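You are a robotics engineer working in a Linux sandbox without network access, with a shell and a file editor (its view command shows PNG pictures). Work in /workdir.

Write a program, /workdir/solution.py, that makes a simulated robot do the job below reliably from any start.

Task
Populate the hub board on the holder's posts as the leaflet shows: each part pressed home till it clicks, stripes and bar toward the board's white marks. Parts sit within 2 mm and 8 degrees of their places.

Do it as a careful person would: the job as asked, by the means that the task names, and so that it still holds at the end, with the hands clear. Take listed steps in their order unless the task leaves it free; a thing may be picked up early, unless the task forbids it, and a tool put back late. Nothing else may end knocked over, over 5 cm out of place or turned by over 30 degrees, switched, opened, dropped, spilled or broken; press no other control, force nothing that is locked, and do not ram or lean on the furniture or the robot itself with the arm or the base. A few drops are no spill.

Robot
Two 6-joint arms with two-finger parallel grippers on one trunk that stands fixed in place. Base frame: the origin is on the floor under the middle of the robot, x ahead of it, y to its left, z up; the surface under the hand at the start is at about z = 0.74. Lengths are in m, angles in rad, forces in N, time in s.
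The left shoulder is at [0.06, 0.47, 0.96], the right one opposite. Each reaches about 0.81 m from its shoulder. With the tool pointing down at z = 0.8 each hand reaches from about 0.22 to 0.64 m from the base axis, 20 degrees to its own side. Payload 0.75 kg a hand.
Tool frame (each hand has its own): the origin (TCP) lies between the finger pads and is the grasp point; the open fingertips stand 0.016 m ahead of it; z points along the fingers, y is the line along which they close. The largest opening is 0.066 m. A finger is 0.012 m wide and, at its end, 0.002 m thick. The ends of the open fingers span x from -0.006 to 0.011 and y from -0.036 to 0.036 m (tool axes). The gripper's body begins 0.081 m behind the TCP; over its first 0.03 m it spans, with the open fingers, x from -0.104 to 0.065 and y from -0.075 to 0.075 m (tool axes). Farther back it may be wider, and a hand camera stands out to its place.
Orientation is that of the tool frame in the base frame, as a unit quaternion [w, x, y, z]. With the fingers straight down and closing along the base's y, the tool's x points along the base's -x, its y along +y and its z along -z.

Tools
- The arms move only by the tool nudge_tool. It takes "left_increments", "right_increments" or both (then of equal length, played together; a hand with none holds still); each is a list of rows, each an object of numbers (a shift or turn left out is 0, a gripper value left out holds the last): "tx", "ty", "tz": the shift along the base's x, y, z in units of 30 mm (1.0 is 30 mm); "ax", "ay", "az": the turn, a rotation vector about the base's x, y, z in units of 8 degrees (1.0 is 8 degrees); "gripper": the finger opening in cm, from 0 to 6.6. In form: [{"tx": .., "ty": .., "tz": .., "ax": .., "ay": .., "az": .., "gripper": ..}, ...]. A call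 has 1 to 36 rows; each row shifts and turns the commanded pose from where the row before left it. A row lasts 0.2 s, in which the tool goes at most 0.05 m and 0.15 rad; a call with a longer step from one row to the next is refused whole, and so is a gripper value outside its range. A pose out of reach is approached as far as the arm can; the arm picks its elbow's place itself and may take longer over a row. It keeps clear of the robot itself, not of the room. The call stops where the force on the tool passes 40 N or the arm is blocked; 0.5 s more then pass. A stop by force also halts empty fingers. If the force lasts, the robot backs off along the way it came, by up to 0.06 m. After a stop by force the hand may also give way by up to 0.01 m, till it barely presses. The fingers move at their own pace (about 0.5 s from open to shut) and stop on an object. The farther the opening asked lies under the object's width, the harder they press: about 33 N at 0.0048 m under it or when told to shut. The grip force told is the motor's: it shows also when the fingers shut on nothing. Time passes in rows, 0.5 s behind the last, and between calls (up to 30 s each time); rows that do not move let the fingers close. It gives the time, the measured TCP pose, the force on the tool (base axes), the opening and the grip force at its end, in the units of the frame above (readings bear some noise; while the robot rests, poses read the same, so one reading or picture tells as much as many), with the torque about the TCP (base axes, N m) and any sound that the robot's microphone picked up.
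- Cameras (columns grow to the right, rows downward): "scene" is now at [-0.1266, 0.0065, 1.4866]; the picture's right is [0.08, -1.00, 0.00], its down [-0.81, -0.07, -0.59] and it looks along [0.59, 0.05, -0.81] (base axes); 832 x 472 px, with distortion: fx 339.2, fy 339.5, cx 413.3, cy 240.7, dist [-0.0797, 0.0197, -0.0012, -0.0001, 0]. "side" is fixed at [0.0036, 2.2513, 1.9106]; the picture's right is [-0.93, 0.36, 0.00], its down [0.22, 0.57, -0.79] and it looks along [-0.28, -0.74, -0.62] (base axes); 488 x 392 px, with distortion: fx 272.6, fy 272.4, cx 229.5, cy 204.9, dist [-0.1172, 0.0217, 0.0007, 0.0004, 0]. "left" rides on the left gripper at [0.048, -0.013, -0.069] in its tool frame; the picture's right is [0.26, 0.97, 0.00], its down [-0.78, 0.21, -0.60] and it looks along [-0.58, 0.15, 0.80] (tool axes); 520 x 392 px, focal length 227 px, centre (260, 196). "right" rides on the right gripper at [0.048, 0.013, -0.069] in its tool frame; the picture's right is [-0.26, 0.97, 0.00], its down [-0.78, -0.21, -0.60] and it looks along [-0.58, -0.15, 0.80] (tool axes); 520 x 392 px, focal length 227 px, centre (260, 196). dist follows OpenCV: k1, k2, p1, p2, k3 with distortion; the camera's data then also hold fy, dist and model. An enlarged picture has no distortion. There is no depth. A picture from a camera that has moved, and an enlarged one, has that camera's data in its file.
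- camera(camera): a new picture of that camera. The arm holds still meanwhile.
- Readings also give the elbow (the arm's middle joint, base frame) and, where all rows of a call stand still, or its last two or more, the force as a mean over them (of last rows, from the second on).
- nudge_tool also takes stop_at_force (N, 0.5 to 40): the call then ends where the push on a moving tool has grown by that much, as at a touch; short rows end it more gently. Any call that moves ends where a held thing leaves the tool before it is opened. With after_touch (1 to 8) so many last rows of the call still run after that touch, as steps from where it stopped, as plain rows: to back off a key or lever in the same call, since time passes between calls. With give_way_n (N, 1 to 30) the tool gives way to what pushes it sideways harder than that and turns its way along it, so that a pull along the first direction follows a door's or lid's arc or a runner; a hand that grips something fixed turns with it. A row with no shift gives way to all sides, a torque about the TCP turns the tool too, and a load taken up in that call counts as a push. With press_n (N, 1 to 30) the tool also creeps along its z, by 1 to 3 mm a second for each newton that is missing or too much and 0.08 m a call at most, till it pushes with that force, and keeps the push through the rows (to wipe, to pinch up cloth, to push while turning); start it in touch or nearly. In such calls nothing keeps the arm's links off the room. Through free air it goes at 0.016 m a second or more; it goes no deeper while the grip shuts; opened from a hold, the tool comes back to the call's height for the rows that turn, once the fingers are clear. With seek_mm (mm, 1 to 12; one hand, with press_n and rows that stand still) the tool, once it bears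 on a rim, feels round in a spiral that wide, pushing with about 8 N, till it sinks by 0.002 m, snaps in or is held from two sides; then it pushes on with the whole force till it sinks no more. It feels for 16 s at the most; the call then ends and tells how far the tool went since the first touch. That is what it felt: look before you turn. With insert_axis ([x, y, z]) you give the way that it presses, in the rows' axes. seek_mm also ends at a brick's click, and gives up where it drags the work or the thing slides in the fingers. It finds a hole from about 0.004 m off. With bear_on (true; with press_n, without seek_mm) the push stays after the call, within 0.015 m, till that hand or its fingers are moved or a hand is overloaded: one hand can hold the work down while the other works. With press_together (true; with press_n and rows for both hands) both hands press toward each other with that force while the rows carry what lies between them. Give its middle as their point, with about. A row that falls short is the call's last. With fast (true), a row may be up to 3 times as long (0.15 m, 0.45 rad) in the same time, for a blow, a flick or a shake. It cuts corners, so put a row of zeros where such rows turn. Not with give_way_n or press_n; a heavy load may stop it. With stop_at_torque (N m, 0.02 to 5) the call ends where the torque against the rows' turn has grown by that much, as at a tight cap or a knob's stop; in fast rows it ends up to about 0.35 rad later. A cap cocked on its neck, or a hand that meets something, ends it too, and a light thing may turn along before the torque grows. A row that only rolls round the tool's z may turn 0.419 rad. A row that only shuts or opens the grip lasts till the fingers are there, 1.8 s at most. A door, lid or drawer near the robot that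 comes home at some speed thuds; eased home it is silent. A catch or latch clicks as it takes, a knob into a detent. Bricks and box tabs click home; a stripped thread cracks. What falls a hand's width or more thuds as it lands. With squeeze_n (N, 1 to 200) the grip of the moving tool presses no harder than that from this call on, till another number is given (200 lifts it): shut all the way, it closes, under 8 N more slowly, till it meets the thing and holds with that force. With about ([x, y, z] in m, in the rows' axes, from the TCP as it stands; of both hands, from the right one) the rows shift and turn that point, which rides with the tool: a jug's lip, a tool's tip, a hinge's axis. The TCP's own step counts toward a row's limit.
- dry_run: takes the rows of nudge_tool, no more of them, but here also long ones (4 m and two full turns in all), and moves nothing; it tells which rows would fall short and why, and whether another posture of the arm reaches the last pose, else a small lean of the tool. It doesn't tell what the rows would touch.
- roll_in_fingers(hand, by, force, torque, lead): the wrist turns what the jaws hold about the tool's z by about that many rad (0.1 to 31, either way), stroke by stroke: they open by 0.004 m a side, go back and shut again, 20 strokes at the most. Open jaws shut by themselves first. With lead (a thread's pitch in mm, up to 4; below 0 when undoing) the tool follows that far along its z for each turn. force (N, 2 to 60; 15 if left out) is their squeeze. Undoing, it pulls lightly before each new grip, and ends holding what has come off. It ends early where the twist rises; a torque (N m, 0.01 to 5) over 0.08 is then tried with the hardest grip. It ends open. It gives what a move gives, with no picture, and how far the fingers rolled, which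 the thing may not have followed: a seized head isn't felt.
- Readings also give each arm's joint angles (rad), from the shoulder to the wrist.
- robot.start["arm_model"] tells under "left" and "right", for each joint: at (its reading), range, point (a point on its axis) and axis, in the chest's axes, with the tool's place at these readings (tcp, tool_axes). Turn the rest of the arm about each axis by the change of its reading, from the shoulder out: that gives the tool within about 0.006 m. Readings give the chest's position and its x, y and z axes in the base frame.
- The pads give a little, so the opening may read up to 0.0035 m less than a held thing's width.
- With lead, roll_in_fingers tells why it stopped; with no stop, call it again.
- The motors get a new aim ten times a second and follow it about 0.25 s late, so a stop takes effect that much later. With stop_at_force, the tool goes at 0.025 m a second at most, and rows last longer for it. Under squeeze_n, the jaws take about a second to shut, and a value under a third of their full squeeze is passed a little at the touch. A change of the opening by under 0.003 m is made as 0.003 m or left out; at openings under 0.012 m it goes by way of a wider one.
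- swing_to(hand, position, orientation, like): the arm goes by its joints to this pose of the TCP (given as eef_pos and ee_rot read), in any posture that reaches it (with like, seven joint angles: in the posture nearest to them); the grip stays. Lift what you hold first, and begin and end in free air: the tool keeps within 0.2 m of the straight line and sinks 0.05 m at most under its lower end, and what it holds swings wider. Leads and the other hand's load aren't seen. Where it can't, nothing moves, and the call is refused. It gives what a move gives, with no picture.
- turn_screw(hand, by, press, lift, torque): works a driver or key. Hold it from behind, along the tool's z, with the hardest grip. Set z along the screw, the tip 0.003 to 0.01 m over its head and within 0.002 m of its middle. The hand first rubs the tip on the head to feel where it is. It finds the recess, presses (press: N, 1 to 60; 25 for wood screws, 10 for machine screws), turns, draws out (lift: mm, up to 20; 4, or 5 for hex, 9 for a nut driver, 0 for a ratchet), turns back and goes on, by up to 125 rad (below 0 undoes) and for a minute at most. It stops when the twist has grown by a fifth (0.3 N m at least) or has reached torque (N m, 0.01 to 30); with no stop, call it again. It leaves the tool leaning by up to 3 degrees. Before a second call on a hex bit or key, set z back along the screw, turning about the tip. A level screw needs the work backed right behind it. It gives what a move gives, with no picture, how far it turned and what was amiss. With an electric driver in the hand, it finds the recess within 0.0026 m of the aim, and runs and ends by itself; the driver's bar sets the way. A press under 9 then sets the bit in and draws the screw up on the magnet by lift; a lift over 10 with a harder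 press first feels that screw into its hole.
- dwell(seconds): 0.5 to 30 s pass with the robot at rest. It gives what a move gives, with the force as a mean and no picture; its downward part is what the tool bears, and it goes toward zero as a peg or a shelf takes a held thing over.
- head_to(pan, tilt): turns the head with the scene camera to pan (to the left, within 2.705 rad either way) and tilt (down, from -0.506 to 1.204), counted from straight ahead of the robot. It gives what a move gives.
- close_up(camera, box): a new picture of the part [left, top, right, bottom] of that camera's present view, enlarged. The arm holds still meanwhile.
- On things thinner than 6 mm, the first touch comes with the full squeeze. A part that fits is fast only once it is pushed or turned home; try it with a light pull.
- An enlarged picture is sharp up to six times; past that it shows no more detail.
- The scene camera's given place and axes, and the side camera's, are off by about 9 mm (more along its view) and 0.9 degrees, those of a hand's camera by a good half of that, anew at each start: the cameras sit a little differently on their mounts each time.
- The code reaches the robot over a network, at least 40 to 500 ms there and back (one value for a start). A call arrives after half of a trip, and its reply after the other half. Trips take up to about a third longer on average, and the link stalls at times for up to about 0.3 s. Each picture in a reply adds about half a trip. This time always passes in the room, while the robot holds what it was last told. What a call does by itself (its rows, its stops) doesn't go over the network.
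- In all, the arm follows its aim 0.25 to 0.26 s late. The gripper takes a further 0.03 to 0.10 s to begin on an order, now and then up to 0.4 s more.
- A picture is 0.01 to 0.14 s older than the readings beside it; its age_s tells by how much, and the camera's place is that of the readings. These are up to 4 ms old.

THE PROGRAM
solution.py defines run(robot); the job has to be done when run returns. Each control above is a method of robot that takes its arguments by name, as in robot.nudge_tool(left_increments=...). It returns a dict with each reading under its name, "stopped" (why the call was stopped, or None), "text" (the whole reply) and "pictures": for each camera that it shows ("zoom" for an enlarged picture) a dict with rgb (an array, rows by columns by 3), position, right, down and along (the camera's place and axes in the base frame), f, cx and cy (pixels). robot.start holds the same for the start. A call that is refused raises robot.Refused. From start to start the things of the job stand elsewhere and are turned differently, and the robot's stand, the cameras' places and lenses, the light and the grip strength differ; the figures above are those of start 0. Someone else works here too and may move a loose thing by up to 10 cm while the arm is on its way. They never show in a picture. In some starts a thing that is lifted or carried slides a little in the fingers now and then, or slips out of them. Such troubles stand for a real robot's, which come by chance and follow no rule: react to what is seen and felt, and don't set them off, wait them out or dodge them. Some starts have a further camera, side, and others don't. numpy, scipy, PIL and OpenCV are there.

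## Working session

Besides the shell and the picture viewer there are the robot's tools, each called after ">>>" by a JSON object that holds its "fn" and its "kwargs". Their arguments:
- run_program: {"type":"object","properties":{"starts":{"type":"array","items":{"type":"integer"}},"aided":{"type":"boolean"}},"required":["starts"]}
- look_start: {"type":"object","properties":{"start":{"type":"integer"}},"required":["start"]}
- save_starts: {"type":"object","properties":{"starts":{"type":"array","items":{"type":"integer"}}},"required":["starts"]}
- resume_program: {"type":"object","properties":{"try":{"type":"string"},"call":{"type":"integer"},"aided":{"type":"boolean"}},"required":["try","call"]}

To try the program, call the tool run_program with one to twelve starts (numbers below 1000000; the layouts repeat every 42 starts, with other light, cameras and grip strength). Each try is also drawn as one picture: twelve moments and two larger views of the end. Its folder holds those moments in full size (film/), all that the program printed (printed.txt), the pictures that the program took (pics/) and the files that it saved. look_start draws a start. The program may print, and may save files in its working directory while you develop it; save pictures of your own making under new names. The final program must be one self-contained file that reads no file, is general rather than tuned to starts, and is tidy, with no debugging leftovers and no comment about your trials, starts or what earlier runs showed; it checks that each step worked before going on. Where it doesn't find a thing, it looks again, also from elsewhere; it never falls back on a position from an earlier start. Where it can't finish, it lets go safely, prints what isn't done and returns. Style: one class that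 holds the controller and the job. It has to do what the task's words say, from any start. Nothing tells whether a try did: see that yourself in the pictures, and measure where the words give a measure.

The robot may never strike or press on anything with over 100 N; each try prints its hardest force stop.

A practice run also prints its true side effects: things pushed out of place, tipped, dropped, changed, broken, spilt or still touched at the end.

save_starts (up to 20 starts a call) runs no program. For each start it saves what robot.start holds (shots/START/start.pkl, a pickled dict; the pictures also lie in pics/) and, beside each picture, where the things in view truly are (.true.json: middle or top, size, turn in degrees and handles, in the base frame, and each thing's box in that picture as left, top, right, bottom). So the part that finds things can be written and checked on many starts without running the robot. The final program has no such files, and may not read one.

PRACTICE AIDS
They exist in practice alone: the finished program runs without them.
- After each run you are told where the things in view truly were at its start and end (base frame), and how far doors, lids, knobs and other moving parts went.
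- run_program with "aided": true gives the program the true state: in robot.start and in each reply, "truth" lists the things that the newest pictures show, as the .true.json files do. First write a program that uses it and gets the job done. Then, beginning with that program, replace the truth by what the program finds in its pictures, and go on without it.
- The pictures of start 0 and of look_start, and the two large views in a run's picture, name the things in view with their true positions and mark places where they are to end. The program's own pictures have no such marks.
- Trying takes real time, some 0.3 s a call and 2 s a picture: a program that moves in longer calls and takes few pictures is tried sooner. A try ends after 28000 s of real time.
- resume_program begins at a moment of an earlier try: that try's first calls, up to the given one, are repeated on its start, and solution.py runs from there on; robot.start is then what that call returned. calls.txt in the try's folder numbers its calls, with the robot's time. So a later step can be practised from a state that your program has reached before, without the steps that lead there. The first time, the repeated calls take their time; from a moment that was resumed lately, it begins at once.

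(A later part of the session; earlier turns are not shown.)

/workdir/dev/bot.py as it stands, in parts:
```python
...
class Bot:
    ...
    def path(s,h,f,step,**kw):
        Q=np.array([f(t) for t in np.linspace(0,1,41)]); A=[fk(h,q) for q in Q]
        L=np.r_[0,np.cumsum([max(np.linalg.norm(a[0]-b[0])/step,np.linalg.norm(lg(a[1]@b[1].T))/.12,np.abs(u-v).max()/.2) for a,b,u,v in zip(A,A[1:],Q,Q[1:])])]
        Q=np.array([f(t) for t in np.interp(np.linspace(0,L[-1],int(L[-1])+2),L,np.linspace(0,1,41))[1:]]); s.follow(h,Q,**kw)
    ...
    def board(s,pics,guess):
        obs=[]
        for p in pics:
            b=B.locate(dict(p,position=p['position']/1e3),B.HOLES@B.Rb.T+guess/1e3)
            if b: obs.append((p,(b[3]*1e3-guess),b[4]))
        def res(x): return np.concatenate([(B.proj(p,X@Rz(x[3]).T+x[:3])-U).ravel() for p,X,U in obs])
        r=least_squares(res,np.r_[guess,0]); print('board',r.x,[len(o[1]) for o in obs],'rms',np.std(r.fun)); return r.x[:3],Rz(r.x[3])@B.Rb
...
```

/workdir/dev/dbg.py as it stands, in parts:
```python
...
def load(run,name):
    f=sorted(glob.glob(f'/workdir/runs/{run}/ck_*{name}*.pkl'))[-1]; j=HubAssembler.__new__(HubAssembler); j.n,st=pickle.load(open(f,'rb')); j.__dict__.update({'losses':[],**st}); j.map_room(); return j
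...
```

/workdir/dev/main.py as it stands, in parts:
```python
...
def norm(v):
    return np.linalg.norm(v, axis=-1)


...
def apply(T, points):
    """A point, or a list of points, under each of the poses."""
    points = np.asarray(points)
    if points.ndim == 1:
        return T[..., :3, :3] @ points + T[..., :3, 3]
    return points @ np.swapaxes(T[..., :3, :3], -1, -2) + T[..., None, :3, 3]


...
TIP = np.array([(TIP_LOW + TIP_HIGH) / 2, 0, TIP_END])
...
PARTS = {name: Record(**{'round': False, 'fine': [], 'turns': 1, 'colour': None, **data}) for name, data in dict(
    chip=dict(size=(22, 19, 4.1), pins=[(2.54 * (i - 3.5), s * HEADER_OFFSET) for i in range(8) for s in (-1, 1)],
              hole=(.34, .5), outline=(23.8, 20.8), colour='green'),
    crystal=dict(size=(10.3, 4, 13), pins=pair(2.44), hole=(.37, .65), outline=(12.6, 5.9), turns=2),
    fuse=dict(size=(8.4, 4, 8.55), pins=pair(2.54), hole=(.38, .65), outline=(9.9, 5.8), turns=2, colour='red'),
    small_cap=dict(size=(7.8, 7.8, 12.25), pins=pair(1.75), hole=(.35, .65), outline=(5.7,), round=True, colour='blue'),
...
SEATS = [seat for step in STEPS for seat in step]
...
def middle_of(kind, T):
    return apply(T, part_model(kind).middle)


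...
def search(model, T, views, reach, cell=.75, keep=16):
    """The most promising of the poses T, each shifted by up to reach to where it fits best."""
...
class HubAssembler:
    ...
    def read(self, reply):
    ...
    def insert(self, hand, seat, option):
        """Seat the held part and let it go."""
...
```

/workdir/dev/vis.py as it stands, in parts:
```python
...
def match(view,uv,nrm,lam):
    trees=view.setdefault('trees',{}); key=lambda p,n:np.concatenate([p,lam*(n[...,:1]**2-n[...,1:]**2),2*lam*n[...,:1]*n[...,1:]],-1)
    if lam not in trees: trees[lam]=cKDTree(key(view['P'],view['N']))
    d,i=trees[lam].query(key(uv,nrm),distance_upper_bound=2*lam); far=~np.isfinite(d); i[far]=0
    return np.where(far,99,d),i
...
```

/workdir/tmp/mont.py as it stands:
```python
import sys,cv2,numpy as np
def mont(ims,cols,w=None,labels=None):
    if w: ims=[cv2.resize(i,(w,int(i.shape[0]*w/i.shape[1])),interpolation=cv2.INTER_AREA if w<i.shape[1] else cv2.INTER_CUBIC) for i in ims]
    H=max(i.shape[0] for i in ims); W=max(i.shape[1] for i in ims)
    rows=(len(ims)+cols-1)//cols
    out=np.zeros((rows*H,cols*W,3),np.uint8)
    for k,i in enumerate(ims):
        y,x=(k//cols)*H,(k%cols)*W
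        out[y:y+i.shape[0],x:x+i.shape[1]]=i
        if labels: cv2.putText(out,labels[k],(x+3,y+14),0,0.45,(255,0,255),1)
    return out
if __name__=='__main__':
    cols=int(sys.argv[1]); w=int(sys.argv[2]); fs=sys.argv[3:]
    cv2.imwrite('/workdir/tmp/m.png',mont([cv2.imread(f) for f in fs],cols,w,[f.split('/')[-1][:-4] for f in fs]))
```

```bash
cd /workdir; cat src/b_kit.py | head -120; cat > tmp/z1.py <<'E'
import sys,glob,pickle; sys.path.insert(0,'/workdir/dev')
from dbg import *
import collections
out=collections.defaultdict(list)
for d in sorted(glob.glob('runs/04[2-4]_*')):
    last={}
    for f in sorted(glob.glob(d+'/p*.pkl'))[-120:]:
        p=pickle.load(open(f,'rb'))
        for t in p.truth or []: last[t.get('id',t['name'])]=t
    print(d,len(last)); 
    if d.endswith('52'): print(list(last.items())[:3])
E
python3 tmp/z1.py; cat tmp/w1.py
```

```text
# ---------------------------------------------------------------- the kit

TABLE, MAT_TOP, FOAM_TOP, HOLDER_TOP, BOARD_ON_RISERS, BOARD_ON_POSTS = 740., 750., 757.8, 753., 765.6, 768.4
SAFE_HEIGHT = 800.          # the hand's outline stays above this while it swings
MAT_SIZE, FOAM_SIZE, HOLDER_SIZE, BOARD_SIZE = (440, 300), (112, 116), (150, 140), (120, 110)
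BOARD_START, HOLDER_PLACE = (-150, 75), (0, 30)
RISER_SIZE, RISER_PLACES = (12, 84), ((-178, 75), (-122, 75))
FOAM_PLACE = {'left foam': (-150, -72), 'right foam': (150, -40)}
FOAM_SEATS = {'left foam': 'fuse usb fuse host fuse small_cap usb small_cap fuse',
              'right foam': 'fuse coil usb jack chip small_cap small_cap usb fuse'}
POSTS = np.array([(u, v, 0.) for u in (-55, 55) for v in (-50, 50)])
HEADER_SIZE, HEADER_OFFSET, CHIP_SEAT = (21.4, 3., 8.5), 7.62, (0, 40)


def pair(x):
    return [(-x, 0), (x, 0)]


# size: the body; pins and fine: places of the long and the short pins; hole: radii of a long pin and its hole;
# outline: what the board prints round the seat; turns: how many ways round the part may sit.
PARTS = {name: Record(**{'round': False, 'fine': [], 'turns': 1, 'colour': None, **data}) for name, data in dict(
    chip=dict(size=(22, 19, 4.1), pins=[(2.54 * (i - 3.5), s * HEADER_OFFSET) for i in range(8) for s in (-1, 1)],
              hole=(.34, .5), outline=(23.8, 20.8), colour='green'),
    crystal=dict(size=(10.3, 4, 13), pins=pair(2.44), hole=(.37, .65), outline=(12.6, 5.9), turns=2),
    fuse=dict(size=(8.4, 4, 8.55), pins=pair(2.54), hole=(.38, .65), outline=(9.9, 5.8), turns=2, colour='red'),
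    small_cap=dict(size=(7.8, 7.8, 12.25), pins=pair(1.75), hole=(.35, .65), outline=(5.7,), round=True, colour='blue'),
    coil=dict(size=(12, 12, 14), pins=pair(3.75), hole=(.42, .65), outline=(6.75,), round=True, turns=2,
              colour='copper'),
    large_cap=dict(size=(12.2, 12.2, 20.3), pins=pair(2.5), hole=(.4, .65), outline=(7.95,), round=True,
                   colour='black'),
    jack=dict(size=(10.05, 10, 14.1), pins=pair(3.2) + [(0, 3.2)], hole=(.68, .9), outline=(11.5, 11.4),
              colour='black'),
    host=dict(size=(12, 10.9, 15.55), pins=pair(5.4), fine=list(product((-1.25, 1.25), (1.2, 3.4))),
              hole=(.64, .9), outline=(13.4, 12.3)),
    usb=dict(size=(14.25, 6.2, 14.5), pins=pair(6.5), fine=[(x, 2) for x in (-3.5, -1, 1, 3.5)],
             hole=(.55, .9), outline=(15.4, 7.3)),
).items()}
KEYED = ('jack', 'host', 'usb')
PIN_LENGTH, FINE_LENGTH, CHIP_PIN_LENGTH, CHIP_SPACER = 4.35, 3.5, 5.5, 2.5

COLUMNS = (-42, -14, 14, 42)
STEPS = [[('chip', *CHIP_SEAT), ('crystal', 0, 16)],
         [('fuse', u, -23) for u in COLUMNS],
         [('small_cap', u, -4) for u in COLUMNS],
         [('coil', 30, 17), ('large_cap', -30, 17)],
         [('jack', 37, 41), ('host', -37, 41)],
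         [('usb', u, -42) for u in COLUMNS]]
SEATS = [seat for step in STEPS for seat in step]


def pin_length(kind):
    return CHIP_PIN_LENGTH if kind == 'chip' else PIN_LENGTH


def seat_pose(seat):
    """Where a part sits when it is home, in the board's frame."""
    kind, u, v = seat
    return shift([u, v, HEADER_SIZE[2] if kind == 'chip' else 0])


def hole_pattern(seats):
    return np.array([(u + x, v + y, 0) for kind, u, v in seats for x, y in PARTS[kind].pins + PARTS[kind].fine])


HOLES = {name: hole_pattern([(kind, 40 * (i % 3 - 1), 42 * (1 - i // 3)) for i, kind in enumerate(kinds.split())])
         for name, kinds in FOAM_SEATS.items()}
HOLES['board on risers'] = HOLES['board'] = hole_pattern(SEATS[1:])

# ---------------------------------------------------------------- edge models
# An edge element is a row: place (3), tangent (3), radius if it is the limb of a rounded shape, weight.


def line(a, b, weight=1., limb=0., step=1.2):
    a, b = np.array(a, float), np.array(b, float)
    n = max(1, round(norm(b - a) / step))
    along = (np.arange(n) + .5) / n
    return np.c_[a + along[:, None] * (b - a), np.tile([*unit(b - a), limb, weight * norm(b - a) / n], (n, 1))]


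def limbs(a, b, radius, weight=1.):
    return np.vstack([line(a, b, weight, side * radius, 1.) for side in (-1, 1)])


def ring(radius, centre, weight=1., arc=(0, 2 * np.pi), step=1.2):
    length = radius * (arc[1] - arc[0])
    n = max(round(length / step), round(1.3 * (arc[1] - arc[0])))
    angle = arc[0] + (np.arange(n) + .5) * (arc[1] - arc[0]) / n
    return np.c_[centre + radius * direction(angle), direction(angle + np.pi / 2),
                 np.tile([0, weight * length / n], (n, 1))]


def rectangle(size, centre, weight=1., step=1.4):
    corners = [centre + np.array([i * size[0], j * size[1], 0]) / 2 for i, j in ((-1, -1), (1, -1), (1, 1), (-1, 1))]
    return np.vstack([line(corners[i - 1], corners[i], weight, step=step) for i in range(4)])


def box(size, foot=ORIGIN, weight=1., bevel=0.):
    corners = np.stack(grid((-1, 1), (-1, 1), (-1, 1)), -1) * (np.array(size) / 2 - bevel) + foot + size[2] / 2 * EZ
    ends = [(corners[i], corners[i | bit]) for i in range(8) for bit in (1, 2, 4) if not i & bit]
    return np.vstack([limbs(a, b, bevel, weight) if bevel else line(a, b, weight, step=1.4) for a, b in ends])


def pin_edges(places, radius, length, weight):
    edges = np.vstack([limbs((x, y, .4 - length), (x, y, -.3), radius, weight) for x, y in places])
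    edges[:, 6] *= np.clip((edges[:, 2] + length) / 2.2 + .25, 0, 1)
    return edges


def block(size, foot=ORIGIN):
    """An upright box as a solid: x, y, bottom, top, half width, half depth (0 for a cylinder)."""
    return foot[0], foot[1], foot[2], foot[2] + size[2], size[0] / 2, size[1] / 2


def edge_model(edges, solids=(), middle=ORIGIN, paint=(), stripe=()):
    """Edges that the solids can hide; those of a stripe, printed round the z axis, also fade toward the limb."""
    return Record(edges=np.vstack([*edges, *stripe]).astype(np.float32), plain=sum(map(len, edges)), solids=solids,
                  middle=np.array(middle, float), paint=paint)

runs/042_start45 9
runs/042_start49 10
runs/042_start51 9
runs/042_start63 12
runs/042_start66 9
runs/042_start70 9
runs/042_start73 10
runs/042_start76 10
runs/043_start51 0
runs/044_start52 12
[('large hub board', {'name': 'large hub board', 'centre': [0.518, 0.046, 0.772], 'size': [0.12, 0.11, 0.01], 'yaw': -90.0, 'tilt': 0, 'foot_top_z': [0.767, 0.777]}), ('upright usb socket', {'name': 'upright usb socket', 'centre': [0.476, 0.032, 0.774], 'size': [0.014, 0.006, 0.019], 'yaw': -90.0, 'tilt': 0, 'foot_top_z': [0.765, 0.784]}), ('small capacitor', {'name': 'small capacitor', 'centre': [0.514, 0.088, 0.773], 'size': [0.008, 0.008, 0.016], 'yaw': -89.0, 'tilt': 0, 'foot_top_z': [0.765, 0.781]})]
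runs/044_start53 10
runs/044_start55 9
runs/044_start60 10
runs/044_start75 9
runs/044_start84 12
import sys; sys.path.insert(0,'/workdir/dev')
from dbg import *
run,a,b=sys.argv[1],int(sys.argv[2]),int(sys.argv[3]); last={}
for p in pics(run,a,b):
    for t in (p.truth['things'] if isinstance(p.truth,dict) else p.truth or []):
        if any(k in t['name'] for k in sys.argv[4:]):
            k=(tuple(int(round(1e3*x)) for x in t['centre']),t.get('yaw'),t.get('tilt')); o=last.get(t['name'])
            if o is None or norm(np.subtract(k[0],o[0]))>2.5 or abs(k[1]-o[1])>1.5 or k[2]!=o[2]: print(p.n,t['name'][:5],*k,end=' | '); last[t['name']]=k
print()
```

```bash
cd /workdir; cat > tmp/z1.py <<'E'
import sys,glob,pickle; sys.path.insert(0,'/workdir/dev')
from dbg import *
import collections
NAME={'upright usb socket':'usb','box fuse':'fuse','square usb socket':'host','small capacitor':'small_cap','large capacitor':'large_cap','tall crystal':'crystal','power jack':'jack','chip module':'chip','choke coil':'coil'}
out=collections.defaultdict(list)
for d in sorted(sum([glob.glob('runs/'+a+'*') for a in sys.argv[1:]],[])):
    seen={}; board=None
    for f in sorted(glob.glob(d+'/p*.pkl')):
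        p=pickle.load(open(f,'rb'))
        for t in p.truth or []:
            if 'hub board' in t['name']: board=t
        for t in p.truth or []:
            if t['name'] in NAME and board:
                c=1e3*(np.array(t['centre'])-board['centre']); a=np.radians(board['yaw']); u=c[0]*np.cos(a)+c[1]*np.sin(a); v=-c[0]*np.sin(a)+c[1]*np.cos(a)
                for s in SEATS:
                    if s[0]==NAME[t['name']] and np.hypot(u-s[1],v-s[2])<3 and t['foot_top_z'][0]<(.7725 if s[0]=='chip' else .7655):
                        per=360/PARTS[s[0]].turns; seen[s]=((t['yaw']-board['yaw']+per/2)%per-per/2,t['tilt'],np.hypot(u-s[1],v-s[2]))
    print(d,len(seen),' '.join('%s%+.0f/%d'%(s[0][:2],*seen[s][:2]) for s in SEATS if s in seen))
    for s,v in seen.items(): out[s[0]].append(v)
for k,v in out.items(): v=np.array(v); print(k,len(v),'sd %.1f'%v[:,0].std(),'abs yaw',np.sort(np.abs(v[:,0]))[-10:],'tilt',np.sort(v[:,1])[-4:],'d',v[:,2].max().round(1))
E
python3 tmp/z1.py 040 041 042 044
```

```text
runs/040_start0 7 cr-2/0 fu-3/0 fu-1/0 fu-2/0 fu+0/0 sm-3/0 sm+4/0
runs/040_start10 15 ch-1/0 cr-1/0 fu+0/0 fu+0/0 fu-4/0 fu+1/0 sm+0/0 sm-2/0 sm-1/0 la-3/0 ja+0/0 ho+1/0 us-1/0 us+0/0 us+0/0
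runs/040_start11 2 ch+1/9 cr+1/9
runs/040_start2 0 
runs/040_start24 0 
runs/040_start31 12 ch+0/0 cr-1/0 fu+1/0 fu+0/0 sm-1/0 sm+0/0 sm+0/0 la-2/0 ja+0/0 ho+0/0 us+1/0 us+0/0
runs/040_start33 3 ch+1/10 cr+2/10 fu-1/10
runs/040_start7 15 ch+1/0 fu-1/0 fu+1/0 fu+0/0 fu+2/0 sm+3/0 sm+0/0 sm+0/0 co-1/0 la-1/0 ja+3/0 ho+0/0 us+0/0 us+1/0 us+0/0
runs/041_start0 14 ch+0/0 cr-2/0 fu-2/0 fu+0/0 fu-1/0 fu-1/0 sm+0/0 sm-1/0 sm+0/0 sm+0/0 co+1/0 la-1/0 ho-1/0 us+0/0
runs/041_start10 16 ch+0/0 cr+0/0 fu+0/0 fu-5/0 fu+0/0 fu+1/0 sm+0/0 sm+0/0 sm+1/0 sm+0/0 co+1/0 la-1/0 ja+0/0 us+0/0 us-2/0 us+0/0
runs/041_start11 16 ch+0/0 cr-1/0 fu-1/0 fu+0/0 fu+1/0 fu-1/0 sm+1/0 sm-1/0 sm+0/0 sm-1/0 co-1/0 la+1/0 ja-2/0 ho+0/0 us+0/0 us+1/0
runs/041_start2 16 ch-1/0 cr-1/0 fu+0/0 fu-1/0 fu+2/0 fu-3/0 sm-2/0 sm-1/0 sm+0/0 sm+0/0 co+1/0 la-1/0 ja-1/0 us-1/0 us+0/0 us+0/0
runs/041_start24 11 ch+0/10 cr-3/10 fu-3/10 fu+0/10 fu+1/10 fu+0/0 sm-1/10 sm+0/10 sm-1/10 sm-2/0 la+0/10
runs/041_start31 12 ch-1/0 cr-1/0 fu-3/0 fu+0/0 fu-2/0 sm+0/0 sm-1/0 sm+0/0 sm+1/0 la+0/0 ja+0/0 ho+0/0
runs/041_start33 15 ch+0/0 cr-3/0 fu+1/0 fu+1/0 fu-3/0 fu+0/0 sm-1/0 sm+0/0 sm+0/0 sm+0/0 la+0/0 ja+0/0 ho-1/0 us+0/0 us+0/0
runs/041_start7 12 ch+0/0 fu+1/0 fu+2/0 fu+2/0 fu+0/0 sm+0/0 sm+0/0 sm+0/0 sm+11/0 co+2/0 la+0/0 ho-2/0
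runs/042_start45 15 ch+0/0 cr-1/0 fu-2/0 fu+0/0 fu-1/0 fu-1/0 sm+0/0 sm-1/0 sm+0/0 sm+0/0 la-2/0 ja+0/0 ho-1/0 us+0/0 us+0/0
runs/042_start49 16 ch+0/0 cr+1/0 fu-3/0 fu+0/0 fu+0/0 fu+1/0 sm+0/0 sm+0/0 sm+0/0 sm-2/0 co+0/0 la+0/0 ho+1/0 us+1/0 us+0/0 us+0/0
runs/042_start51 14 cr+0/0 fu+1/0 fu-2/0 fu+0/0 fu+2/0 sm-1/0 sm-4/0 sm+1/0 sm+1/0 la+0/0 ja+0/0 ho+0/0 us+0/0 us+2/0
runs/042_start63 17 ch+0/0 cr-2/0 fu+0/0 fu+1/0 fu-6/0 fu+2/0 sm+0/0 sm+1/0 sm-1/0 sm+0/0 co+3/0 la+0/0 ja+0/0 ho+0/0 us+0/0 us+1/0 us-1/0
runs/042_start66 10 ch+1/0 cr-1/0 fu-1/0 fu+3/0 fu+0/0 sm+0/0 sm+1/0 sm+0/0 sm+0/0 la+0/0
runs/042_start70 2 ch+0/0 cr-2/0
runs/042_start73 2 ch+0/10 cr+0/10
runs/042_start76 16 ch+0/0 cr+1/0 fu-1/0 fu-1/0 fu+1/0 fu+0/0 sm-1/0 sm-1/0 sm-1/0 sm+0/0 co-1/0 la+0/0 ja+0/0 ho+0/0 us-2/0 us+0/0
runs/044_start52 17 ch+0/0 cr+0/0 fu-2/0 fu-1/0 fu-2/0 fu+1/0 sm+1/0 sm+0/0 sm+0/0 sm+0/0 co+2/0 la+1/0 ja-1/0 ho+0/0 us+0/0 us+0/0 us+1/0
runs/044_start53 1 ch+0/0
runs/044_start55 15 ch+0/0 cr+0/0 fu-1/0 fu+1/0 fu+0/0 fu+1/0 sm+0/0 sm+1/0 sm+0/0 sm+0/0 la+1/0 ja+0/0 ho+2/0 us+0/0 us+0/0
runs/044_start60 17 ch+0/0 cr+0/0 fu+3/0 fu-1/0 fu+1/0 fu+1/0 sm+0/0 sm+1/0 sm-1/0 sm+0/0 co-3/0 la+0/0 ja+1/0 ho+0/0 us+1/0 us+0/0 us+0/0
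runs/044_start75 16 ch+0/0 cr+0/0 fu+1/0 fu+1/0 fu+0/0 fu+4/0 sm+0/0 sm-1/0 sm+1/0 sm+1/0 la+1/0 ja+0/0 ho+1/0 us-1/0 us+1/0 us+0/0
runs/044_start84 17 ch+0/0 cr-2/0 fu+0/0 fu+1/0 fu+2/0 fu+1/0 sm+0/0 sm+1/0 sm+1/0 sm+1/0 co+3/0 la+0/0 ja+0/0 ho+0/0 us+0/0 us+0/0 us+1/0
crystal 25 sd 1.2 abs yaw [1. 1. 2. 2. 2. 2. 2. 2. 3. 3.] tilt [ 9. 10. 10. 10.] d 1.3
fuse 89 sd 1.7 abs yaw [3. 3. 3. 3. 3. 3. 4. 4. 5. 6.] tilt [10. 10. 10. 10.] d 1.4
small_cap 87 sd 1.6 abs yaw [ 1.  2.  2.  2.  2.  3.  3.  4.  4. 11.] tilt [ 0. 10. 10. 10.] d 1.4
chip 26 sd 0.5 abs yaw [0. 0. 0. 1. 1. 1. 1. 1. 1. 1.] tilt [ 9. 10. 10. 10.] d 1.8
large_cap 22 sd 1.0 abs yaw [1. 1. 1. 1. 1. 1. 1. 2. 2. 3.] tilt [ 0.  0.  0. 10.] d 1.0
jack 17 sd 1.0 abs yaw [0. 0. 0. 0. 0. 1. 1. 1. 2. 3.] tilt [0. 0. 0. 0.] d 1.0
host 18 sd 0.9 abs yaw [0. 0. 1. 1. 1. 1. 1. 1. 2. 2.] tilt [0. 0. 0. 0.] d 1.0
usb 45 sd 0.7 abs yaw [1. 1. 1. 1. 1. 1. 1. 2. 2. 2.] tilt [0. 0. 0. 0.] d 1.4
coil 12 sd 1.8 abs yaw [1. 1. 1. 1. 1. 2. 2. 3. 3. 3.] tilt [0. 0. 0. 0.] d 0.9
```

```bash
cd /workdir; cat > tmp/z2.py <<'E'
import sys,glob,re
run,kind,u=sys.argv[1:4]
L=open(glob.glob('runs/%s*/log.txt'%run)[0]).read().split('\n')
idx=[i for i,l in enumerate(L) if 'INSERT' in l and "'%s', %s,"%(kind,u) in l]
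i=idx[-1]
while 'inserted' not in L[i-1] or i==idx[-1]:
    if 'CK real' not in L[i] and 'settle' not in L[i]: print(L[i][:330])
    i+=1
E
python3 tmp/z2.py 042_start63 fuse 14; echo;  python3 tmp/z2.py 041_start10 fuse -14; echo; python3 tmp/z2.py 041_start7 small_cap 42; echo; python3 tmp/z2.py 044_start75 fuse 42
```

```text
1526 t4626 INSERT left ('fuse', 14, -23) cost 2.9 tilt 26 q3 1.01 travel 9.0
1533 t4646   hold l fuse True views 2 share 0.54 len 68 d [-0.14  0.5   0.9 ] rot [ 0.01  0.04 -0.02] mid [-2.16  0.32 20.47] gap 3.2 bite [2.21 0.5 ]
1533 t4646   board d [-0.08  0.09 -0.13] [ 0.35 -0.03 -2.97] share 0.67 | tips [ 0.83 -0.14  7.47] rot [-0.   -0.04  0.03]
1540 t4661   feel 1.2,-0.7,-1.0/1/6N -0.1,0.8,-0.9/-0/9N 1.2,-1.0,-0.9/4/6N 0.6,-0.0,-0.9/5/7N -0.7,0.7,-1.1/-2/8N -0.2,-1.0,-2.0/1/4N
1543 t4662   hold l fuse True views 2 share 0.62 len 46 d [0.35 0.03 0.26] rot [ 0.04  0.05 -0.03] mid [-1.82  0.36 20.74] gap 3.2 bite [1.9  0.58]
1543 t4662   board d [-0.54 -0.01  0.04] [0.33 2.53 0.  ] share 0.66 | tips [ 1.25 -0.4  -2.27] rot [ 0.02 -0.05  0.05]
1547 t4666   hold l fuse True views 2 share 0.64 len 48 d [-0.85  0.13 -1.36] rot [-0.01 -0.2  -0.01] mid [-2.67  0.48 19.38] gap 3.2 bite [6.06 0.72]
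1547 t4666   board d [-0.73 -0.2  -0.07] [ 0.08 -1.73 -4.09] share 0.67 | tips [-0.63  0.47  8.01] rot [0.02 0.15 0.05]
1554 t4682   feel 0.1,-1.0,-0.4/1/7N 0.8,0.4,-0.4/-2/8N -0.2,-0.3,-0.9/-3/9N -0.2,-0.0,-3.0/-1/3N
1557 t4683   hold l fuse True views 2 share 0.64 len 45 d [-0.09 -0.12 -0.18] rot [-0.02 -0.01  0.02] mid [-2.76  0.36 19.2 ] gap 3.2 bite [6.79 0.64]
1557 t4683   board d [ 0.16 -0.29  0.07] [-0.09 -2.01 -0.15] share 0.66 | tips [-0.62 -0.29 -2.79] rot [-0.    0.01 -0.03]
1565 t4692 TEXT heard: snap
1566 t4693   press way 2.6 0.3,0.0,-0.4/6N 0.4,0.2,-0.6/9N 0.4,0.2,-0.7/12N 0.2,0.3,-1.0/17N 0.3,0.2,-1.1/17N 0.2,0.4,-1.1/21N 0.2,0.5,-1.3/24N 0.6,0.1,-2.0/26N 0.2,0.0,-1.7/-1N
1568 t4696   inserted True 5

574 t1364 INSERT left ('fuse', -14, -23) cost 3.1 tilt 29 q3 1.10 travel 9.0
581 t1384   hold l fuse True views 2 share 0.62 len 88 d [ 0.46 -0.06 -0.33] rot [-0.    0.01 -0.02] mid [10.35  0.4  18.96] gap 3.2 bite [5.4  0.87]
581 t1384   board d [ 0.15 -0.07  0.51] [-0.81 -1.68  3.01] share 0.68 | tips [-1.78  0.59  4.78] rot [-0.01  0.01  0.01]
587 t1397   feel 0.2,-1.5,-0.8/0/7N -0.0,-0.4,-3.6/-6/6N
591 t1400   hold l fuse True views 2 share 0.61 len 87 d [-0.09 -0.05 -0.05] rot [-0.    0.04 -0.01] mid [10.25  0.35 18.91] gap 3.2 bite [5.8  0.49]
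591 t1400   board d [ 0.35  0.15 -0.19] [-0.56 -1.11  0.35] share 0.66 | tips [ 0.2   0.6  -0.62] rot [ 0.    0.04 -0.  ]
603 t1427   feel 1.2,-0.4,-0.3/2/6N 1.5,-0.1,-0.5/2/8N -0.3,-2.0,-0.5/4/6N -0.9,0.4,-0.3/1/6N -0.5,-0.9,-0.3/2/7N -0.4,-0.5,-0.5/2/8N -0.0,-0.1,-2.4/-4/4N
606 t1428   hold l fuse True views 2 share 0.47 len 87 d [-0.03 -0.08 -0.18] rot [ 0.01 -0.02 -0.01] mid [10.23  0.27 18.73] gap 3.2 bite [6.89 0.82]
606 t1428   board d [-0.09 -0.33  0.28] [-0.2  -0.75  1.37] share 0.65 | tips [-0.26  0.14 -3.  ] rot [ 0.   -0.02 -0.  ]
610 t1434 TEXT heard: snap
611 t1434   press way 2.3 0.3,-0.0,-0.7/6N 0.2,0.0,-0.7/8N 0.0,0.1,-0.7/11N 0.1,-0.1,-2.0/15N 0.1,-0.4,-1.6/-0N
613 t1438   inserted True 5

1285 t3640 INSERT right ('small_cap', 42, -4) cost 2.0 tilt 40 q3 1.67 travel 9.0
1291 t3654   hold r small_cap True views 2 share 0.60 len 156 d [-0.    0.13 -0.15] rot [0.14 0.01 0.15] mid [ 4.91  0.08 18.31] gap 6.2 bite [10.64  0.  ]
1291 t3654   board d [ 0.54 -0.43 -0.16] [-0.38 -0.82  3.38] share 0.69 | tips [-1.03  1.07  5.87] rot [ 0.02  0.   -0.21]
1298 t3670   feel 0.7,0.6,-0.5/-2/8N 0.1,-0.1,-2.6/2/4N
1301 t3671   hold r small_cap True views 2 share 0.70 len 154 d [-0.08 -0.16  0.09] rot [-0.14 -0.01 -0.14] mid [ 4.84 -0.08 18.4 ] gap 6.2 bite [10.3  0. ]
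1301 t3671   board d [ 0.46  0.02 -0.02] [ 0.73 -0.41 -1.41] share 0.54 | tips [ 0.16  0.04 -2.8 ] rot [-0.01  0.01  0.2 ]
1303 t3674 TEXT heard: snap
1304 t3675   press way 2.6 0.0,0.7,-0.6/5N -0.4,0.9,-1.6/7N -0.3,1.1,-1.6/-2N
1306 t3678   inserted True 9

404 t1198 INSERT right ('fuse', 42, -23) cost 3.9 tilt 25 q3 0.92 travel 9.0
410 t1215   hold r fuse True views 2 share 0.55 len 68 d [-1.32 -0.44 -0.64] rot [-0.09 -0.31 -0.02] mid [ 1.88 -0.68 19.62] gap 3.1 bite [10.65  2.56]
410 t1215   board d [-0.17 -0.04 -0.2 ] [ 0.87 -1.28 -0.56] share 0.76 | tips [-3.52  0.5   4.51] rot [-0.11  0.3  -0.04]
421 t1242   feel 2.3,2.3,1.1/-5/6N 1.8,0.5,1.2/-3/6N 1.0,-0.3,1.2/-2/7N 1.1,-0.1,1.3/-3/7N 1.2,-0.1,1.2/-10/8N 1.1,-0.1,1.2/-10/9N 1.1,-0.1,1.1/-8/10N 1.2,0.1,1.2/-7/10N
424 t1244   hold r fuse True views 2 share 0.72 len 74 d [-0.89  0.07  0.5 ] rot [ 0.01 -0.01 -0.05] mid [ 0.98 -0.6  20.12] gap 3.1 bite [7.45 2.8 ]
424 t1244   board d [-0.23  0.04  0.31] [-0.57  0.62 -0.79] share 0.75 | tips [-0.82 -1.35  0.08] rot [-0.05 -0.04  0.03]
430 t1261   feel 0.3,0.2,-2.9/0/5N
433 t1263   hold r fuse True views 2 share 0.59 len 63 d [-0.17  0.23 -0.07] rot [ 0.03 -0.02 -0.01] mid [ 0.81 -0.38 20.05] gap 3.1 bite [7.56 2.83]
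433 t1263   board d [ 0.    0.37 -0.07] [0.24 0.77 0.29] share 0.73 | tips [-0.35 -0.   -2.81] rot [0.   0.02 0.03]
438 t1272 TEXT heard: snap
439 t1273   press way 2.5 0.5,0.3,-0.4/7N 0.5,0.2,-0.7/10N 0.5,0.2,-0.8/13N 0.4,0.0,-1.0/18N 0.2,-0.2,-1.8/20N -0.2,-0.2,-1.3/1N
441 t1278   inserted True 3
```

```bash
cd /workdir; cat > tmp/z3.py <<'E'
import sys,glob,pickle; sys.path.insert(0,'/workdir/dev')
from dbg import *
import collections
NAME={'upright usb socket':'usb','box fuse':'fuse','square usb socket':'host','small capacitor':'small_cap','large capacitor':'large_cap','tall crystal':'crystal','power jack':'jack','chip module':'chip','choke coil':'coil'}
for d in sorted(sum([glob.glob('runs/'+a) for a in sys.argv[1:]],[])):
    seen=collections.defaultdict(list); board=None
    for f in sorted(glob.glob(d+'/p*.pkl')):
        p=pickle.load(open(f,'rb'))
        for t in p.truth or []:
            if 'hub board' in t['name']: board=t
        for t in p.truth or []:
            if t['name'] in NAME and board:
                c=1e3*(np.array(t['centre'])-board['centre']); a=np.radians(board['yaw']); u=c[0]*np.cos(a)+c[1]*np.sin(a); v=-c[0]*np.sin(a)+c[1]*np.cos(a)
                for s in SEATS:
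                    if s[0]==NAME[t['name']] and np.hypot(u-s[1],v-s[2])<3 and t['foot_top_z'][0]<.7725:
                        per=360/PARTS[s[0]].turns; k=(int((t['yaw']-board['yaw']+per/2)%per-per/2),t['tilt'],int(round(1e3*t['foot_top_z'][0]))-765)
                        if not seen[s] or seen[s][-1][1:]!=k: seen[s].append((p.n,*k))
    print(d)
    for s,v in seen.items():
        if abs(v[-1][1])>=3: print('  ',s,' '.join('%d:%+d/%d/%d'%k for k in v[:12]))
E
python3 tmp/z3.py '041_*' '042_*' '044_*'
```

```text
runs/041_start0
runs/041_start10
   ('fuse', -14, -23) 590:-4/1/4 605:-4/1/1 648:-5/0/0 1275:-4/0/0 1341:-5/0/0 1501:-4/0/0 1582:-5/0/0 1629:-4/0/0 1702:-5/0/0 1741:-4/0/0 1887:-5/0/0 1892:-4/0/0
runs/041_start11
runs/041_start2
   ('fuse', 42, -23) 405:-6/19/7 424:-3/3/1 434:-3/0/0 1192:-4/0/0 1206:-3/0/0 1229:-4/0/0 1241:-3/0/0 1375:-4/0/0 1428:-3/0/0 1433:-4/0/0 1446:-3/0/0 1509:-4/0/0
runs/041_start24
   ('crystal', 0, 16) 432:-3/1/1 439:-3/0/0 2050:-3/1/1 2064:-3/10/-2
   ('fuse', -42, -23) 750:-3/2/2 761:-3/0/0 1800:-4/0/0 1815:-3/0/0 2050:-3/1/0 2064:-3/10/-10
   ('usb', 14, -42) 2050:-3/10/1
runs/041_start31
   ('fuse', -42, -23) 720:+0/16/4 730:-3/11/2 746:-3/0/0 1723:-2/0/0 1739:-3/0/0 1827:-2/0/0 1840:-3/0/0 1899:-2/0/0 1904:-3/0/0
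runs/041_start33
   ('crystal', 0, 16) 354:-2/1/1 364:-2/0/0 525:-3/0/0 563:-2/0/0 595:-3/0/0 615:-2/0/0 693:-3/0/0 933:-2/0/0 1012:-3/0/0 1131:-2/0/0 1296:-3/0/0 1331:-2/0/0
   ('fuse', 14, -23) 521:-1/2/1 525:-1/2/7 536:-4/7/1 551:-4/8/1 563:-4/22/2 579:-1/7/4 595:-4/4/4 603:-4/3/1 615:-3/0/0 693:-4/0/0 933:-3/0/0 1012:-4/0/0
runs/041_start7
   ('small_cap', 42, -4) 1300:+11/1/2 1309:+11/0/0 1681:+10/0/0 1703:+11/0/0 1716:+10/0/0 1721:+11/0/0
runs/042_start45
runs/042_start49
   ('fuse', -42, -23) 552:-2/9/4 561:-2/9/1 565:-2/9/2 582:+0/2/1 586:-1/2/5 595:-3/4/2 608:-3/0/0
runs/042_start51
   ('small_cap', -14, -4) 1491:-2/1/4 1505:-3/1/4 1519:-4/2/4 1534:-2/2/4 1549:-2/1/4 1560:-4/1/2 1570:-5/0/0 1754:-4/0/0 2023:-5/0/0 2529:-4/0/0
runs/042_start63
   ('fuse', 14, -23) 1542:-4/5/3 1556:-6/3/1 1571:-6/0/0
   ('coil', 30, 17) 2076:+3/0/1 2085:+3/0/0 2296:+4/0/0 2340:+3/0/0
runs/042_start66
   ('fuse', -14, -23) 349:+2/1/7 362:+3/5/4 370:+3/4/1 382:+3/0/0
runs/042_start70
runs/042_start73
runs/042_start76
runs/044_start52
runs/044_start53
runs/044_start55
runs/044_start60
   ('fuse', -42, -23) 670:+1/2/7 676:+3/2/2 687:+3/0/0
   ('coil', 30, 17) 978:-3/0/1 988:-3/0/0
runs/044_start75
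   ('fuse', 42, -23) 409:+3/16/7 423:+6/5/4 432:+4/3/1 446:+4/0/0 611:+5/0/0 672:+4/0/0 733:+5/0/0 794:+4/0/0 1129:+5/0/0 1145:+4/0/0
runs/044_start84
   ('coil', 30, 17) 1010:+2/1/1 1022:+2/0/0 1066:+3/0/0 1119:+2/0/0 1165:+3/0/0 1178:+2/0/0 1292:+3/0/0 1340:+2/0/0 1348:+3/0/0
```

```bash
cd /workdir; cat > tmp/z4.py <<'E'
import sys,glob,pickle,re; sys.path.insert(0,'/workdir/dev')
from dbg import *
NAME={'upright usb socket':'usb','box fuse':'fuse','square usb socket':'host','small capacitor':'small_cap','large capacitor':'large_cap','tall crystal':'crystal','power jack':'jack','chip module':'chip','choke coil':'coil'}
rows=[]
for d in sorted(sum([glob.glob('runs/'+a) for a in sys.argv[1:]],[])):
    L=open(d+'/log.txt').read().split('\n'); P={int(f[-8:-4]):f for f in glob.glob(d+'/p*.pkl')}
    last=None; byaw=-90
    for l in L:
        if 'INSERT' in l: hand=l.split()[3]; seat=eval(re.search(r'\(.*\)',l)[0]); last=None
        m=re.match(r'(\d+) .*tips \[(.*)\] rot \[(.*)\]',l)
        if m: last=(int(m[1]),np.array(m[2].split(),float),np.array(m[3].split(),float))
        if 'inserted True' in l and last:
            n=last[0]; p=pickle.load(open(P[max(k for k in P if k<=n)],'rb')); T,gap,part=p.tools[hand]
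            tr=[t for t in p.truth if NAME.get(t['name'])==seat[0] and norm(1e3*np.array(t['centre'])-apply(T,TIP))<22]
            b=[t for t in p.truth if 'hub board' in t['name']]
            if b: byaw=b[0]['yaw']
            if not tr: continue
            t=min(tr,key=lambda t:norm(1e3*np.array(t['centre'])-apply(T,TIP)))
            w=lambda a,per=90:(a+per/2)%per-per/2
            fy=np.degrees(np.arctan2(T[1,1],T[0,1]))
            H=part.hold
            rows.append((seat[0],w(t['yaw']-byaw),np.degrees(last[2][2]),w(fy-byaw),np.degrees(np.arccos(-T[2,2])),gap,middle_of(seat[0],H)[0],middle_of(seat[0],H)[2],last[1][2],d[5:],n))
pickle.dump(rows,open('tmp/z4.pkl','wb'))
for k in PARTS:
    R=[r for r in rows if r[0]==k]; a=np.array([r[1:4] for r in R])
    if not len(R): continue
    print(k,len(R),'true sd %.1f  true-est %.1f  true-fingers %.1f'%(a[:,0].std(),(a[:,0]-a[:,1]).std(),(a[:,0]-a[:,2]).std()))
    for r in R:
        if abs(r[1])>=3 or abs(r[1]-r[2])>=3: print('    true %+.0f est %+.1f fing %+.1f tilt %.0f gap %.1f mid %.1f %.1f z %.1f %s %d'%r[1:])
E
python3 tmp/z4.py '041_*' '042_*' '044_*'
```

```text
chip 21 true sd 0.4  true-est 0.5  true-fingers 0.4
crystal 20 true sd 1.2  true-est 1.8  true-fingers 0.6
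    true -2 est +1.1 fing -1.9 tilt 39 gap 2.6 mid -3.5 17.4 z -3.2 041_start0 333
    true -1 est +2.3 fing -0.5 tilt 8 gap 2.7 mid 0.8 20.3 z -2.4 041_start2 340
    true -3 est +0.0 fing -3.1 tilt 49 gap 2.7 mid 10.0 15.2 z -3.0 041_start24 433
    true -2 est +1.7 fing -2.5 tilt 38 gap 2.6 mid -2.8 17.8 z -3.1 041_start33 355
    true -3 est +0.0 fing -2.8 tilt 40 gap 2.7 mid -5.7 18.0 z -3.4 042_start63 1394
    true -2 est +1.7 fing -2.0 tilt 48 gap 2.7 mid 9.9 16.3 z -3.1 042_start66 329
    true -2 est +2.3 fing -2.6 tilt 40 gap 2.7 mid -4.0 17.7 z -2.3 044_start84 409
fuse 73 true sd 1.6  true-est 1.9  true-fingers 0.7
    true -4 est -0.0 fing -5.1 tilt 32 gap 3.2 mid 10.3 18.9 z -3.0 041_start10 606
    true -3 est -1.1 fing -1.7 tilt 34 gap 3.2 mid -3.0 18.8 z -2.9 041_start2 425
    true -1 est -4.0 fing +0.5 tilt 49 gap 3.2 mid 12.1 15.7 z -2.9 041_start2 550
    true -3 est -0.6 fing -2.9 tilt 32 gap 3.2 mid 9.6 18.2 z -2.5 041_start24 751
    true -3 est -1.7 fing -1.8 tilt 54 gap 3.2 mid 11.6 16.2 z -2.5 041_start31 731
    true -4 est -0.6 fing -4.1 tilt 37 gap 3.1 mid 0.2 15.9 z -2.8 041_start33 604
    true -3 est +0.0 fing -2.3 tilt 40 gap 3.2 mid 1.2 18.5 z -2.7 042_start49 596
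    true +2 est -1.7 fing +3.1 tilt 40 gap 3.2 mid 10.4 18.5 z -2.9 042_start51 1329
    true -6 est -1.7 fing -5.4 tilt 33 gap 3.2 mid -2.7 19.4 z -2.8 042_start63 1557
    true +3 est -2.9 fing +3.2 tilt 42 gap 3.1 mid -4.4 20.2 z -2.6 042_start66 371
    true -2 est +2.3 fing -1.8 tilt 33 gap 3.2 mid -3.1 17.9 z -2.8 044_start52 757
    true +3 est +2.3 fing +2.7 tilt 22 gap 3.2 mid 8.5 20.9 z -2.4 044_start60 677
    true +4 est +1.7 fing +3.9 tilt 43 gap 3.1 mid 1.0 20.1 z -2.8 044_start75 433
    true -1 est +2.3 fing -1.2 tilt 21 gap 3.2 mid -2.6 17.3 z -2.8 044_start84 637
small_cap 76 true sd 1.5  true-est 0.8  true-fingers 19.1
    true +11 est +11.5 fing +11.1 tilt 41 gap 6.2 mid 4.9 18.3 z -2.8 041_start7 1301
    true -4 est +0.0 fing -0.6 tilt 45 gap 6.4 mid 9.7 17.8 z -2.7 042_start51 1561
coil 10 true sd 1.7  true-est 1.6  true-fingers 10.7
    true +3 est +0.6 fing +15.3 tilt 40 gap 10.6 mid 3.4 16.9 z -3.2 042_start63 2077
    true -3 est -0.0 fing -14.0 tilt 40 gap 10.6 mid 9.4 17.7 z -3.0 044_start60 979
large_cap 19 true sd 0.5  true-est 0.5  true-fingers 20.7
jack 14 true sd 0.4  true-est 0.4  true-fingers 0.4
host 15 true sd 0.8  true-est 0.6  true-fingers 0.6
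usb 43 true sd 0.8  true-est 0.8  true-fingers 0.5
```

```bash
cd /workdir; sed -n 120,269p src/b_kit.py
```

```text
def sleeve(radius, angles, heights):
    """Points on a cylinder, each with its normal."""
    angle, z = grid(angles, heights)
    return np.c_[radius * direction(angle) + np.outer(z, EZ), direction(angle)]


def faces(size, foot=ORIGIN):
    """Points on a box, each with its normal."""
    a, b = grid((-.6, 0, .6), (-.6, 0, .6))
    return np.vstack([np.c_[(side * n + np.outer(a, np.roll(n, 1)) + np.outer(b, np.roll(n, 2)) + EZ) * size / 2 + foot,
                            np.tile(side * n, (len(a), 1))] for n in np.eye(3) for side in (-1, 1)])


@lru_cache(None)
def part_model(kind):
    """Edges, solids and patches of colour (colour, weight, points with normals) of a part."""
    part = PARTS[kind]
    (width, depth, height), radius = part.size, part.size[0] / 2
    edges = [pin_edges(part.pins, part.hole[0], pin_length(kind), {'chip': .4, 'coil': 2.5}.get(kind, 1.5))]
    solids, paint, stripe, circle = [block(part.size)], [], [], np.arange(12) * np.pi / 6
    if part.fine:
        edges += [pin_edges(part.fine, .31, FINE_LENGTH, 1.5), rectangle(part.size, (height - 8.8) * EZ, .3)]
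    if kind == 'chip':
        card, feet = (width, depth, height - CHIP_SPACER), [s * HEADER_OFFSET * EY for s in (-1, 1)]
        blocks = [(card, CHIP_SPACER * EZ), ((9.9, 3.9, 1.6), np.array([.9, 0, height]))]
        blocks += [((20.3, 2.54, CHIP_SPACER), foot) for foot in feet]
        edges += [box(*piece, weight) for piece, weight in zip(blocks, (1, .4, .6, .6))]
        edges += [rectangle((3.2, 11.2), np.array([-9, 0, height]))]
        solids = [block(*piece) for piece in blocks]
        bar = np.array([(-9, y, height, 0, 0, 1) for y in np.linspace(-4, 4, 9)])
        paint = [('green', 8, faces((width - 3, depth, card[2]), CHIP_SPACER * EZ)), ('white', 25, bar), ('dim', 25, bar * [-1, 1, 1, 1, 1, 1])]
    elif kind == 'crystal':
        x = (width - depth) / 2
        for r, z, weight in ((2., height, 1), (2.35, 0, 1), (2.35, .8, .5)):
            edges += [line((-x, s * r, z), (x, s * r, z), weight) for s in (-1, 1)]
            edges += [ring(r, (s * x, 0, z), weight, (-s * np.pi / 2, (2 - s) * np.pi / 2)) for s in (-1, 1)]
        edges += [limbs((s * x, 0, .8), (s * x, 0, height), 2.) for s in (-1, 1)]
        solids = [(0, 0, 0, height, x + .2, 2.)] + [(s * x, 0, 0, height, 2., 0) for s in (-1, 1)]
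    elif kind == 'coil':
        flanges = ((0, 2.5), (height - 2.5, height))
        edges += [ring(radius, z * EZ) for z in np.ravel(flanges)] + [limbs(a * EZ, b * EZ, radius) for a, b in flanges]
        edges += [limbs(2.5 * EZ, (height - 2.5) * EZ, 5.65, .5)]
        solids = [(0, 0, a, b, radius, 0) for a, b in flanges] + [(0, 0, 0, height, 5.65, 0)]
        paint = [('copper', 20, sleeve(5.65, circle, (4, 6, 8, 10)))]
    elif part.round:
        half, low, high, disc = .6, 2.5 + radius / 10, height - .65, radius - .7
        chord = np.array([.18, np.sqrt(1 - .18 ** 2), 0]) * disc + height * EZ
        edges += [limbs(2.5 * EZ, (height - .5) * EZ, radius), limbs(.5 * EZ, 1.3 * EZ, radius), ring(radius - .35, .1 * EZ),
                  ring(radius - .15, 2.3 * EZ, .5), ring(radius - .2, (height - .3) * EZ, .7),
                  ring(disc, height * EZ, 1, (1.4, 2 * np.pi - 1.4)), line(chord, chord * [1, -1, 1], 3)]
        stripe = [ring(radius, z * EZ, 1, (-half, half)) for z in (low, high)]
        stripe += [line(radius * direction(a) + low * EZ, radius * direction(a) + high * EZ) for a in (-half, half)]
        solids, levels = [(0, 0, .3, height - .1, radius - .2, 0)], np.linspace(low + 1, high - 1, 5)
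        paint = [(part.colour, 20, sleeve(radius, circle[2:-1], levels)),
                 ('white', 15, sleeve(radius, (-.35, 0, .35), levels)),
                 ('dim', 15, sleeve(radius, np.pi + np.array([-.35, 0, .35]), levels))]
    elif kind == 'fuse':
        edges += [box(part.size, bevel=.4)]
        solids = [block((width, depth - .5, height - .5), .25 * EZ), block((width - .5, depth, height - .5), .25 * EZ),
                  block((width - .5, depth - .5, height))]
        paint = [('red', 20, faces(part.size))]
    elif kind == 'jack':
        edges += [box(part.size), ring(3., height * EZ, .6)]
        edges += [line((x, depth / 2 + .15, 1), (x, depth / 2 + .15, height), 1.3) for x in (-1.5, 1.5)]
        pins = np.array([(x, y, -z, 0, 0, -1) for x, y in part.pins for z in (.5, 1.2, 1.9)])
        paint = [('black', 15, faces(part.size)), ('white', 25, pins), ('dim', 8, pins[-3:] * [1, -1, 1, 1, 1, 1])]
    else:
        edges += [box(part.size)]
    return edge_model(edges, solids, (height - pin_length(kind)) / 2 * EZ, paint, stripe)


@lru_cache(None)
def board_model(filled=()):
    """The board's print and headers, with the parts that fill these seats standing in the way."""
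    feet = [np.r_[CHIP_SEAT, 0] + s * HEADER_OFFSET * EY for s in (-1, 1)]
    edges = [box(HEADER_SIZE, foot, .7) for foot in feet] + [ring(4., post, .5) for post in POSTS]
    edges += [rectangle(BOARD_SIZE, ORIGIN, .2, 2.)]
    for kind, u, v in SEATS:
        part, centre = PARTS[kind], np.array([u, v, 0.])
        for size in (np.array(part.outline) + margin * len(part.outline) for margin in (-.2, .2)):
            edges += [rectangle(size, centre, .4) if len(size) == 2 else ring(size[0], centre, .4, step=1.5)]
        if kind != 'chip':
            for places, r, weight in ((part.pins, part.hole[1], 1), (part.fine, .5, .3)):
                for x, y in places:
                    edges += [ring(r, centre + (x, y, 0), 2), ring(r + .6, centre + (x, y, 0), weight)]
    solids = [block(HEADER_SIZE, foot) for foot in feet]
    for seat in filled:
        x, y, low, high, a, b = block(PARTS[seat[0]].size, seat_pose(seat)[:3, 3] - .3 * EZ)
        solids.append((x, y, low, high, a, 0 if PARTS[seat[0]].round else b))
    return edge_model(edges, solids)


def finger_model(gap):
    edges, corners = [], ((0, 0), (1, 0), (1, 1), (0, 1))
    for side, i in product((-1, 1), range(4)):
        end = finger_point(side, gap, *corners[i], 0.)
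        edges += [line(finger_point(side, gap, *corners[i - 1], 0.), end, 1.5, step=.9),
                  line(end, finger_point(side, gap, *corners[i], 16.), .7)]
    return edge_model(edges, middle=TIP)


@lru_cache(None)
def holder_model():
    thickness = HOLDER_TOP - MAT_TOP
    return edge_model([box((*HOLDER_SIZE, thickness), -thickness * EZ)], [block((*HOLDER_SIZE, thickness), -thickness * EZ)])


@lru_cache(None)
def hull_points(kind):
    """Points whose hull is the part."""
    points = [(x, y, -pin_length(kind)) for x, y in PARTS[kind].pins]
    for x, y, bottom, top, a, b in part_model(kind).solids:
        rim = np.stack(grid((-a, a), (-b, b), [0]), -1) if b else a * direction(np.arange(24) * np.pi / 12)
        points += [*(rim + (x, y, bottom)), *(rim + (x, y, top))]
    return np.array(points)


def middle_of(kind, T):
    return apply(T, part_model(kind).middle)


def lookalikes(kind, T):
    """The poses, this one among them, in which a part's body fills about the same room."""
    size, turns = np.array(PARTS[kind].size), Rotation.create_group('O').as_matrix()
    return T @ about(pose(turns[np.abs(np.abs(turns) @ size - size).max(1) < 1.3]), size[2] / 2 * EZ)


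def resting_faces(kind):
    """The directions, in a part's frame, that can point up while it rests."""
    if kind == 'chip':
        return np.array([EZ, -EZ, EY, -EY, EX, -EX])
    count = 18 if PARTS[kind].round else 4
    return np.vstack([direction(np.arange(count) * 2 * np.pi / count), -EZ, EZ])


@lru_cache(None)
def resting_attitudes(kind):
    up = resting_faces(kind)
    return (spin(EZ, np.arange(45) * 2 * np.pi / 45)[:, None] @ inverse(frame(up, np.roll(up, 1, 1) + .01))).reshape(-1, 4, 4)


def levelling(kind, T):
    """The rotation vectors that would lay a part, at each of these poses, on the nearest face."""
    up, faces = T[..., 2, :3], resting_faces(kind)
    face = faces[np.argmax(up @ faces.T, -1)]
    if PARTS[kind].round:
        face = np.where(face[..., 2:] == 0, unit(up * [1, 1, 0]), face)
    return np.cross((T[..., :3, :3] @ face[..., None])[..., 0], EZ)
```

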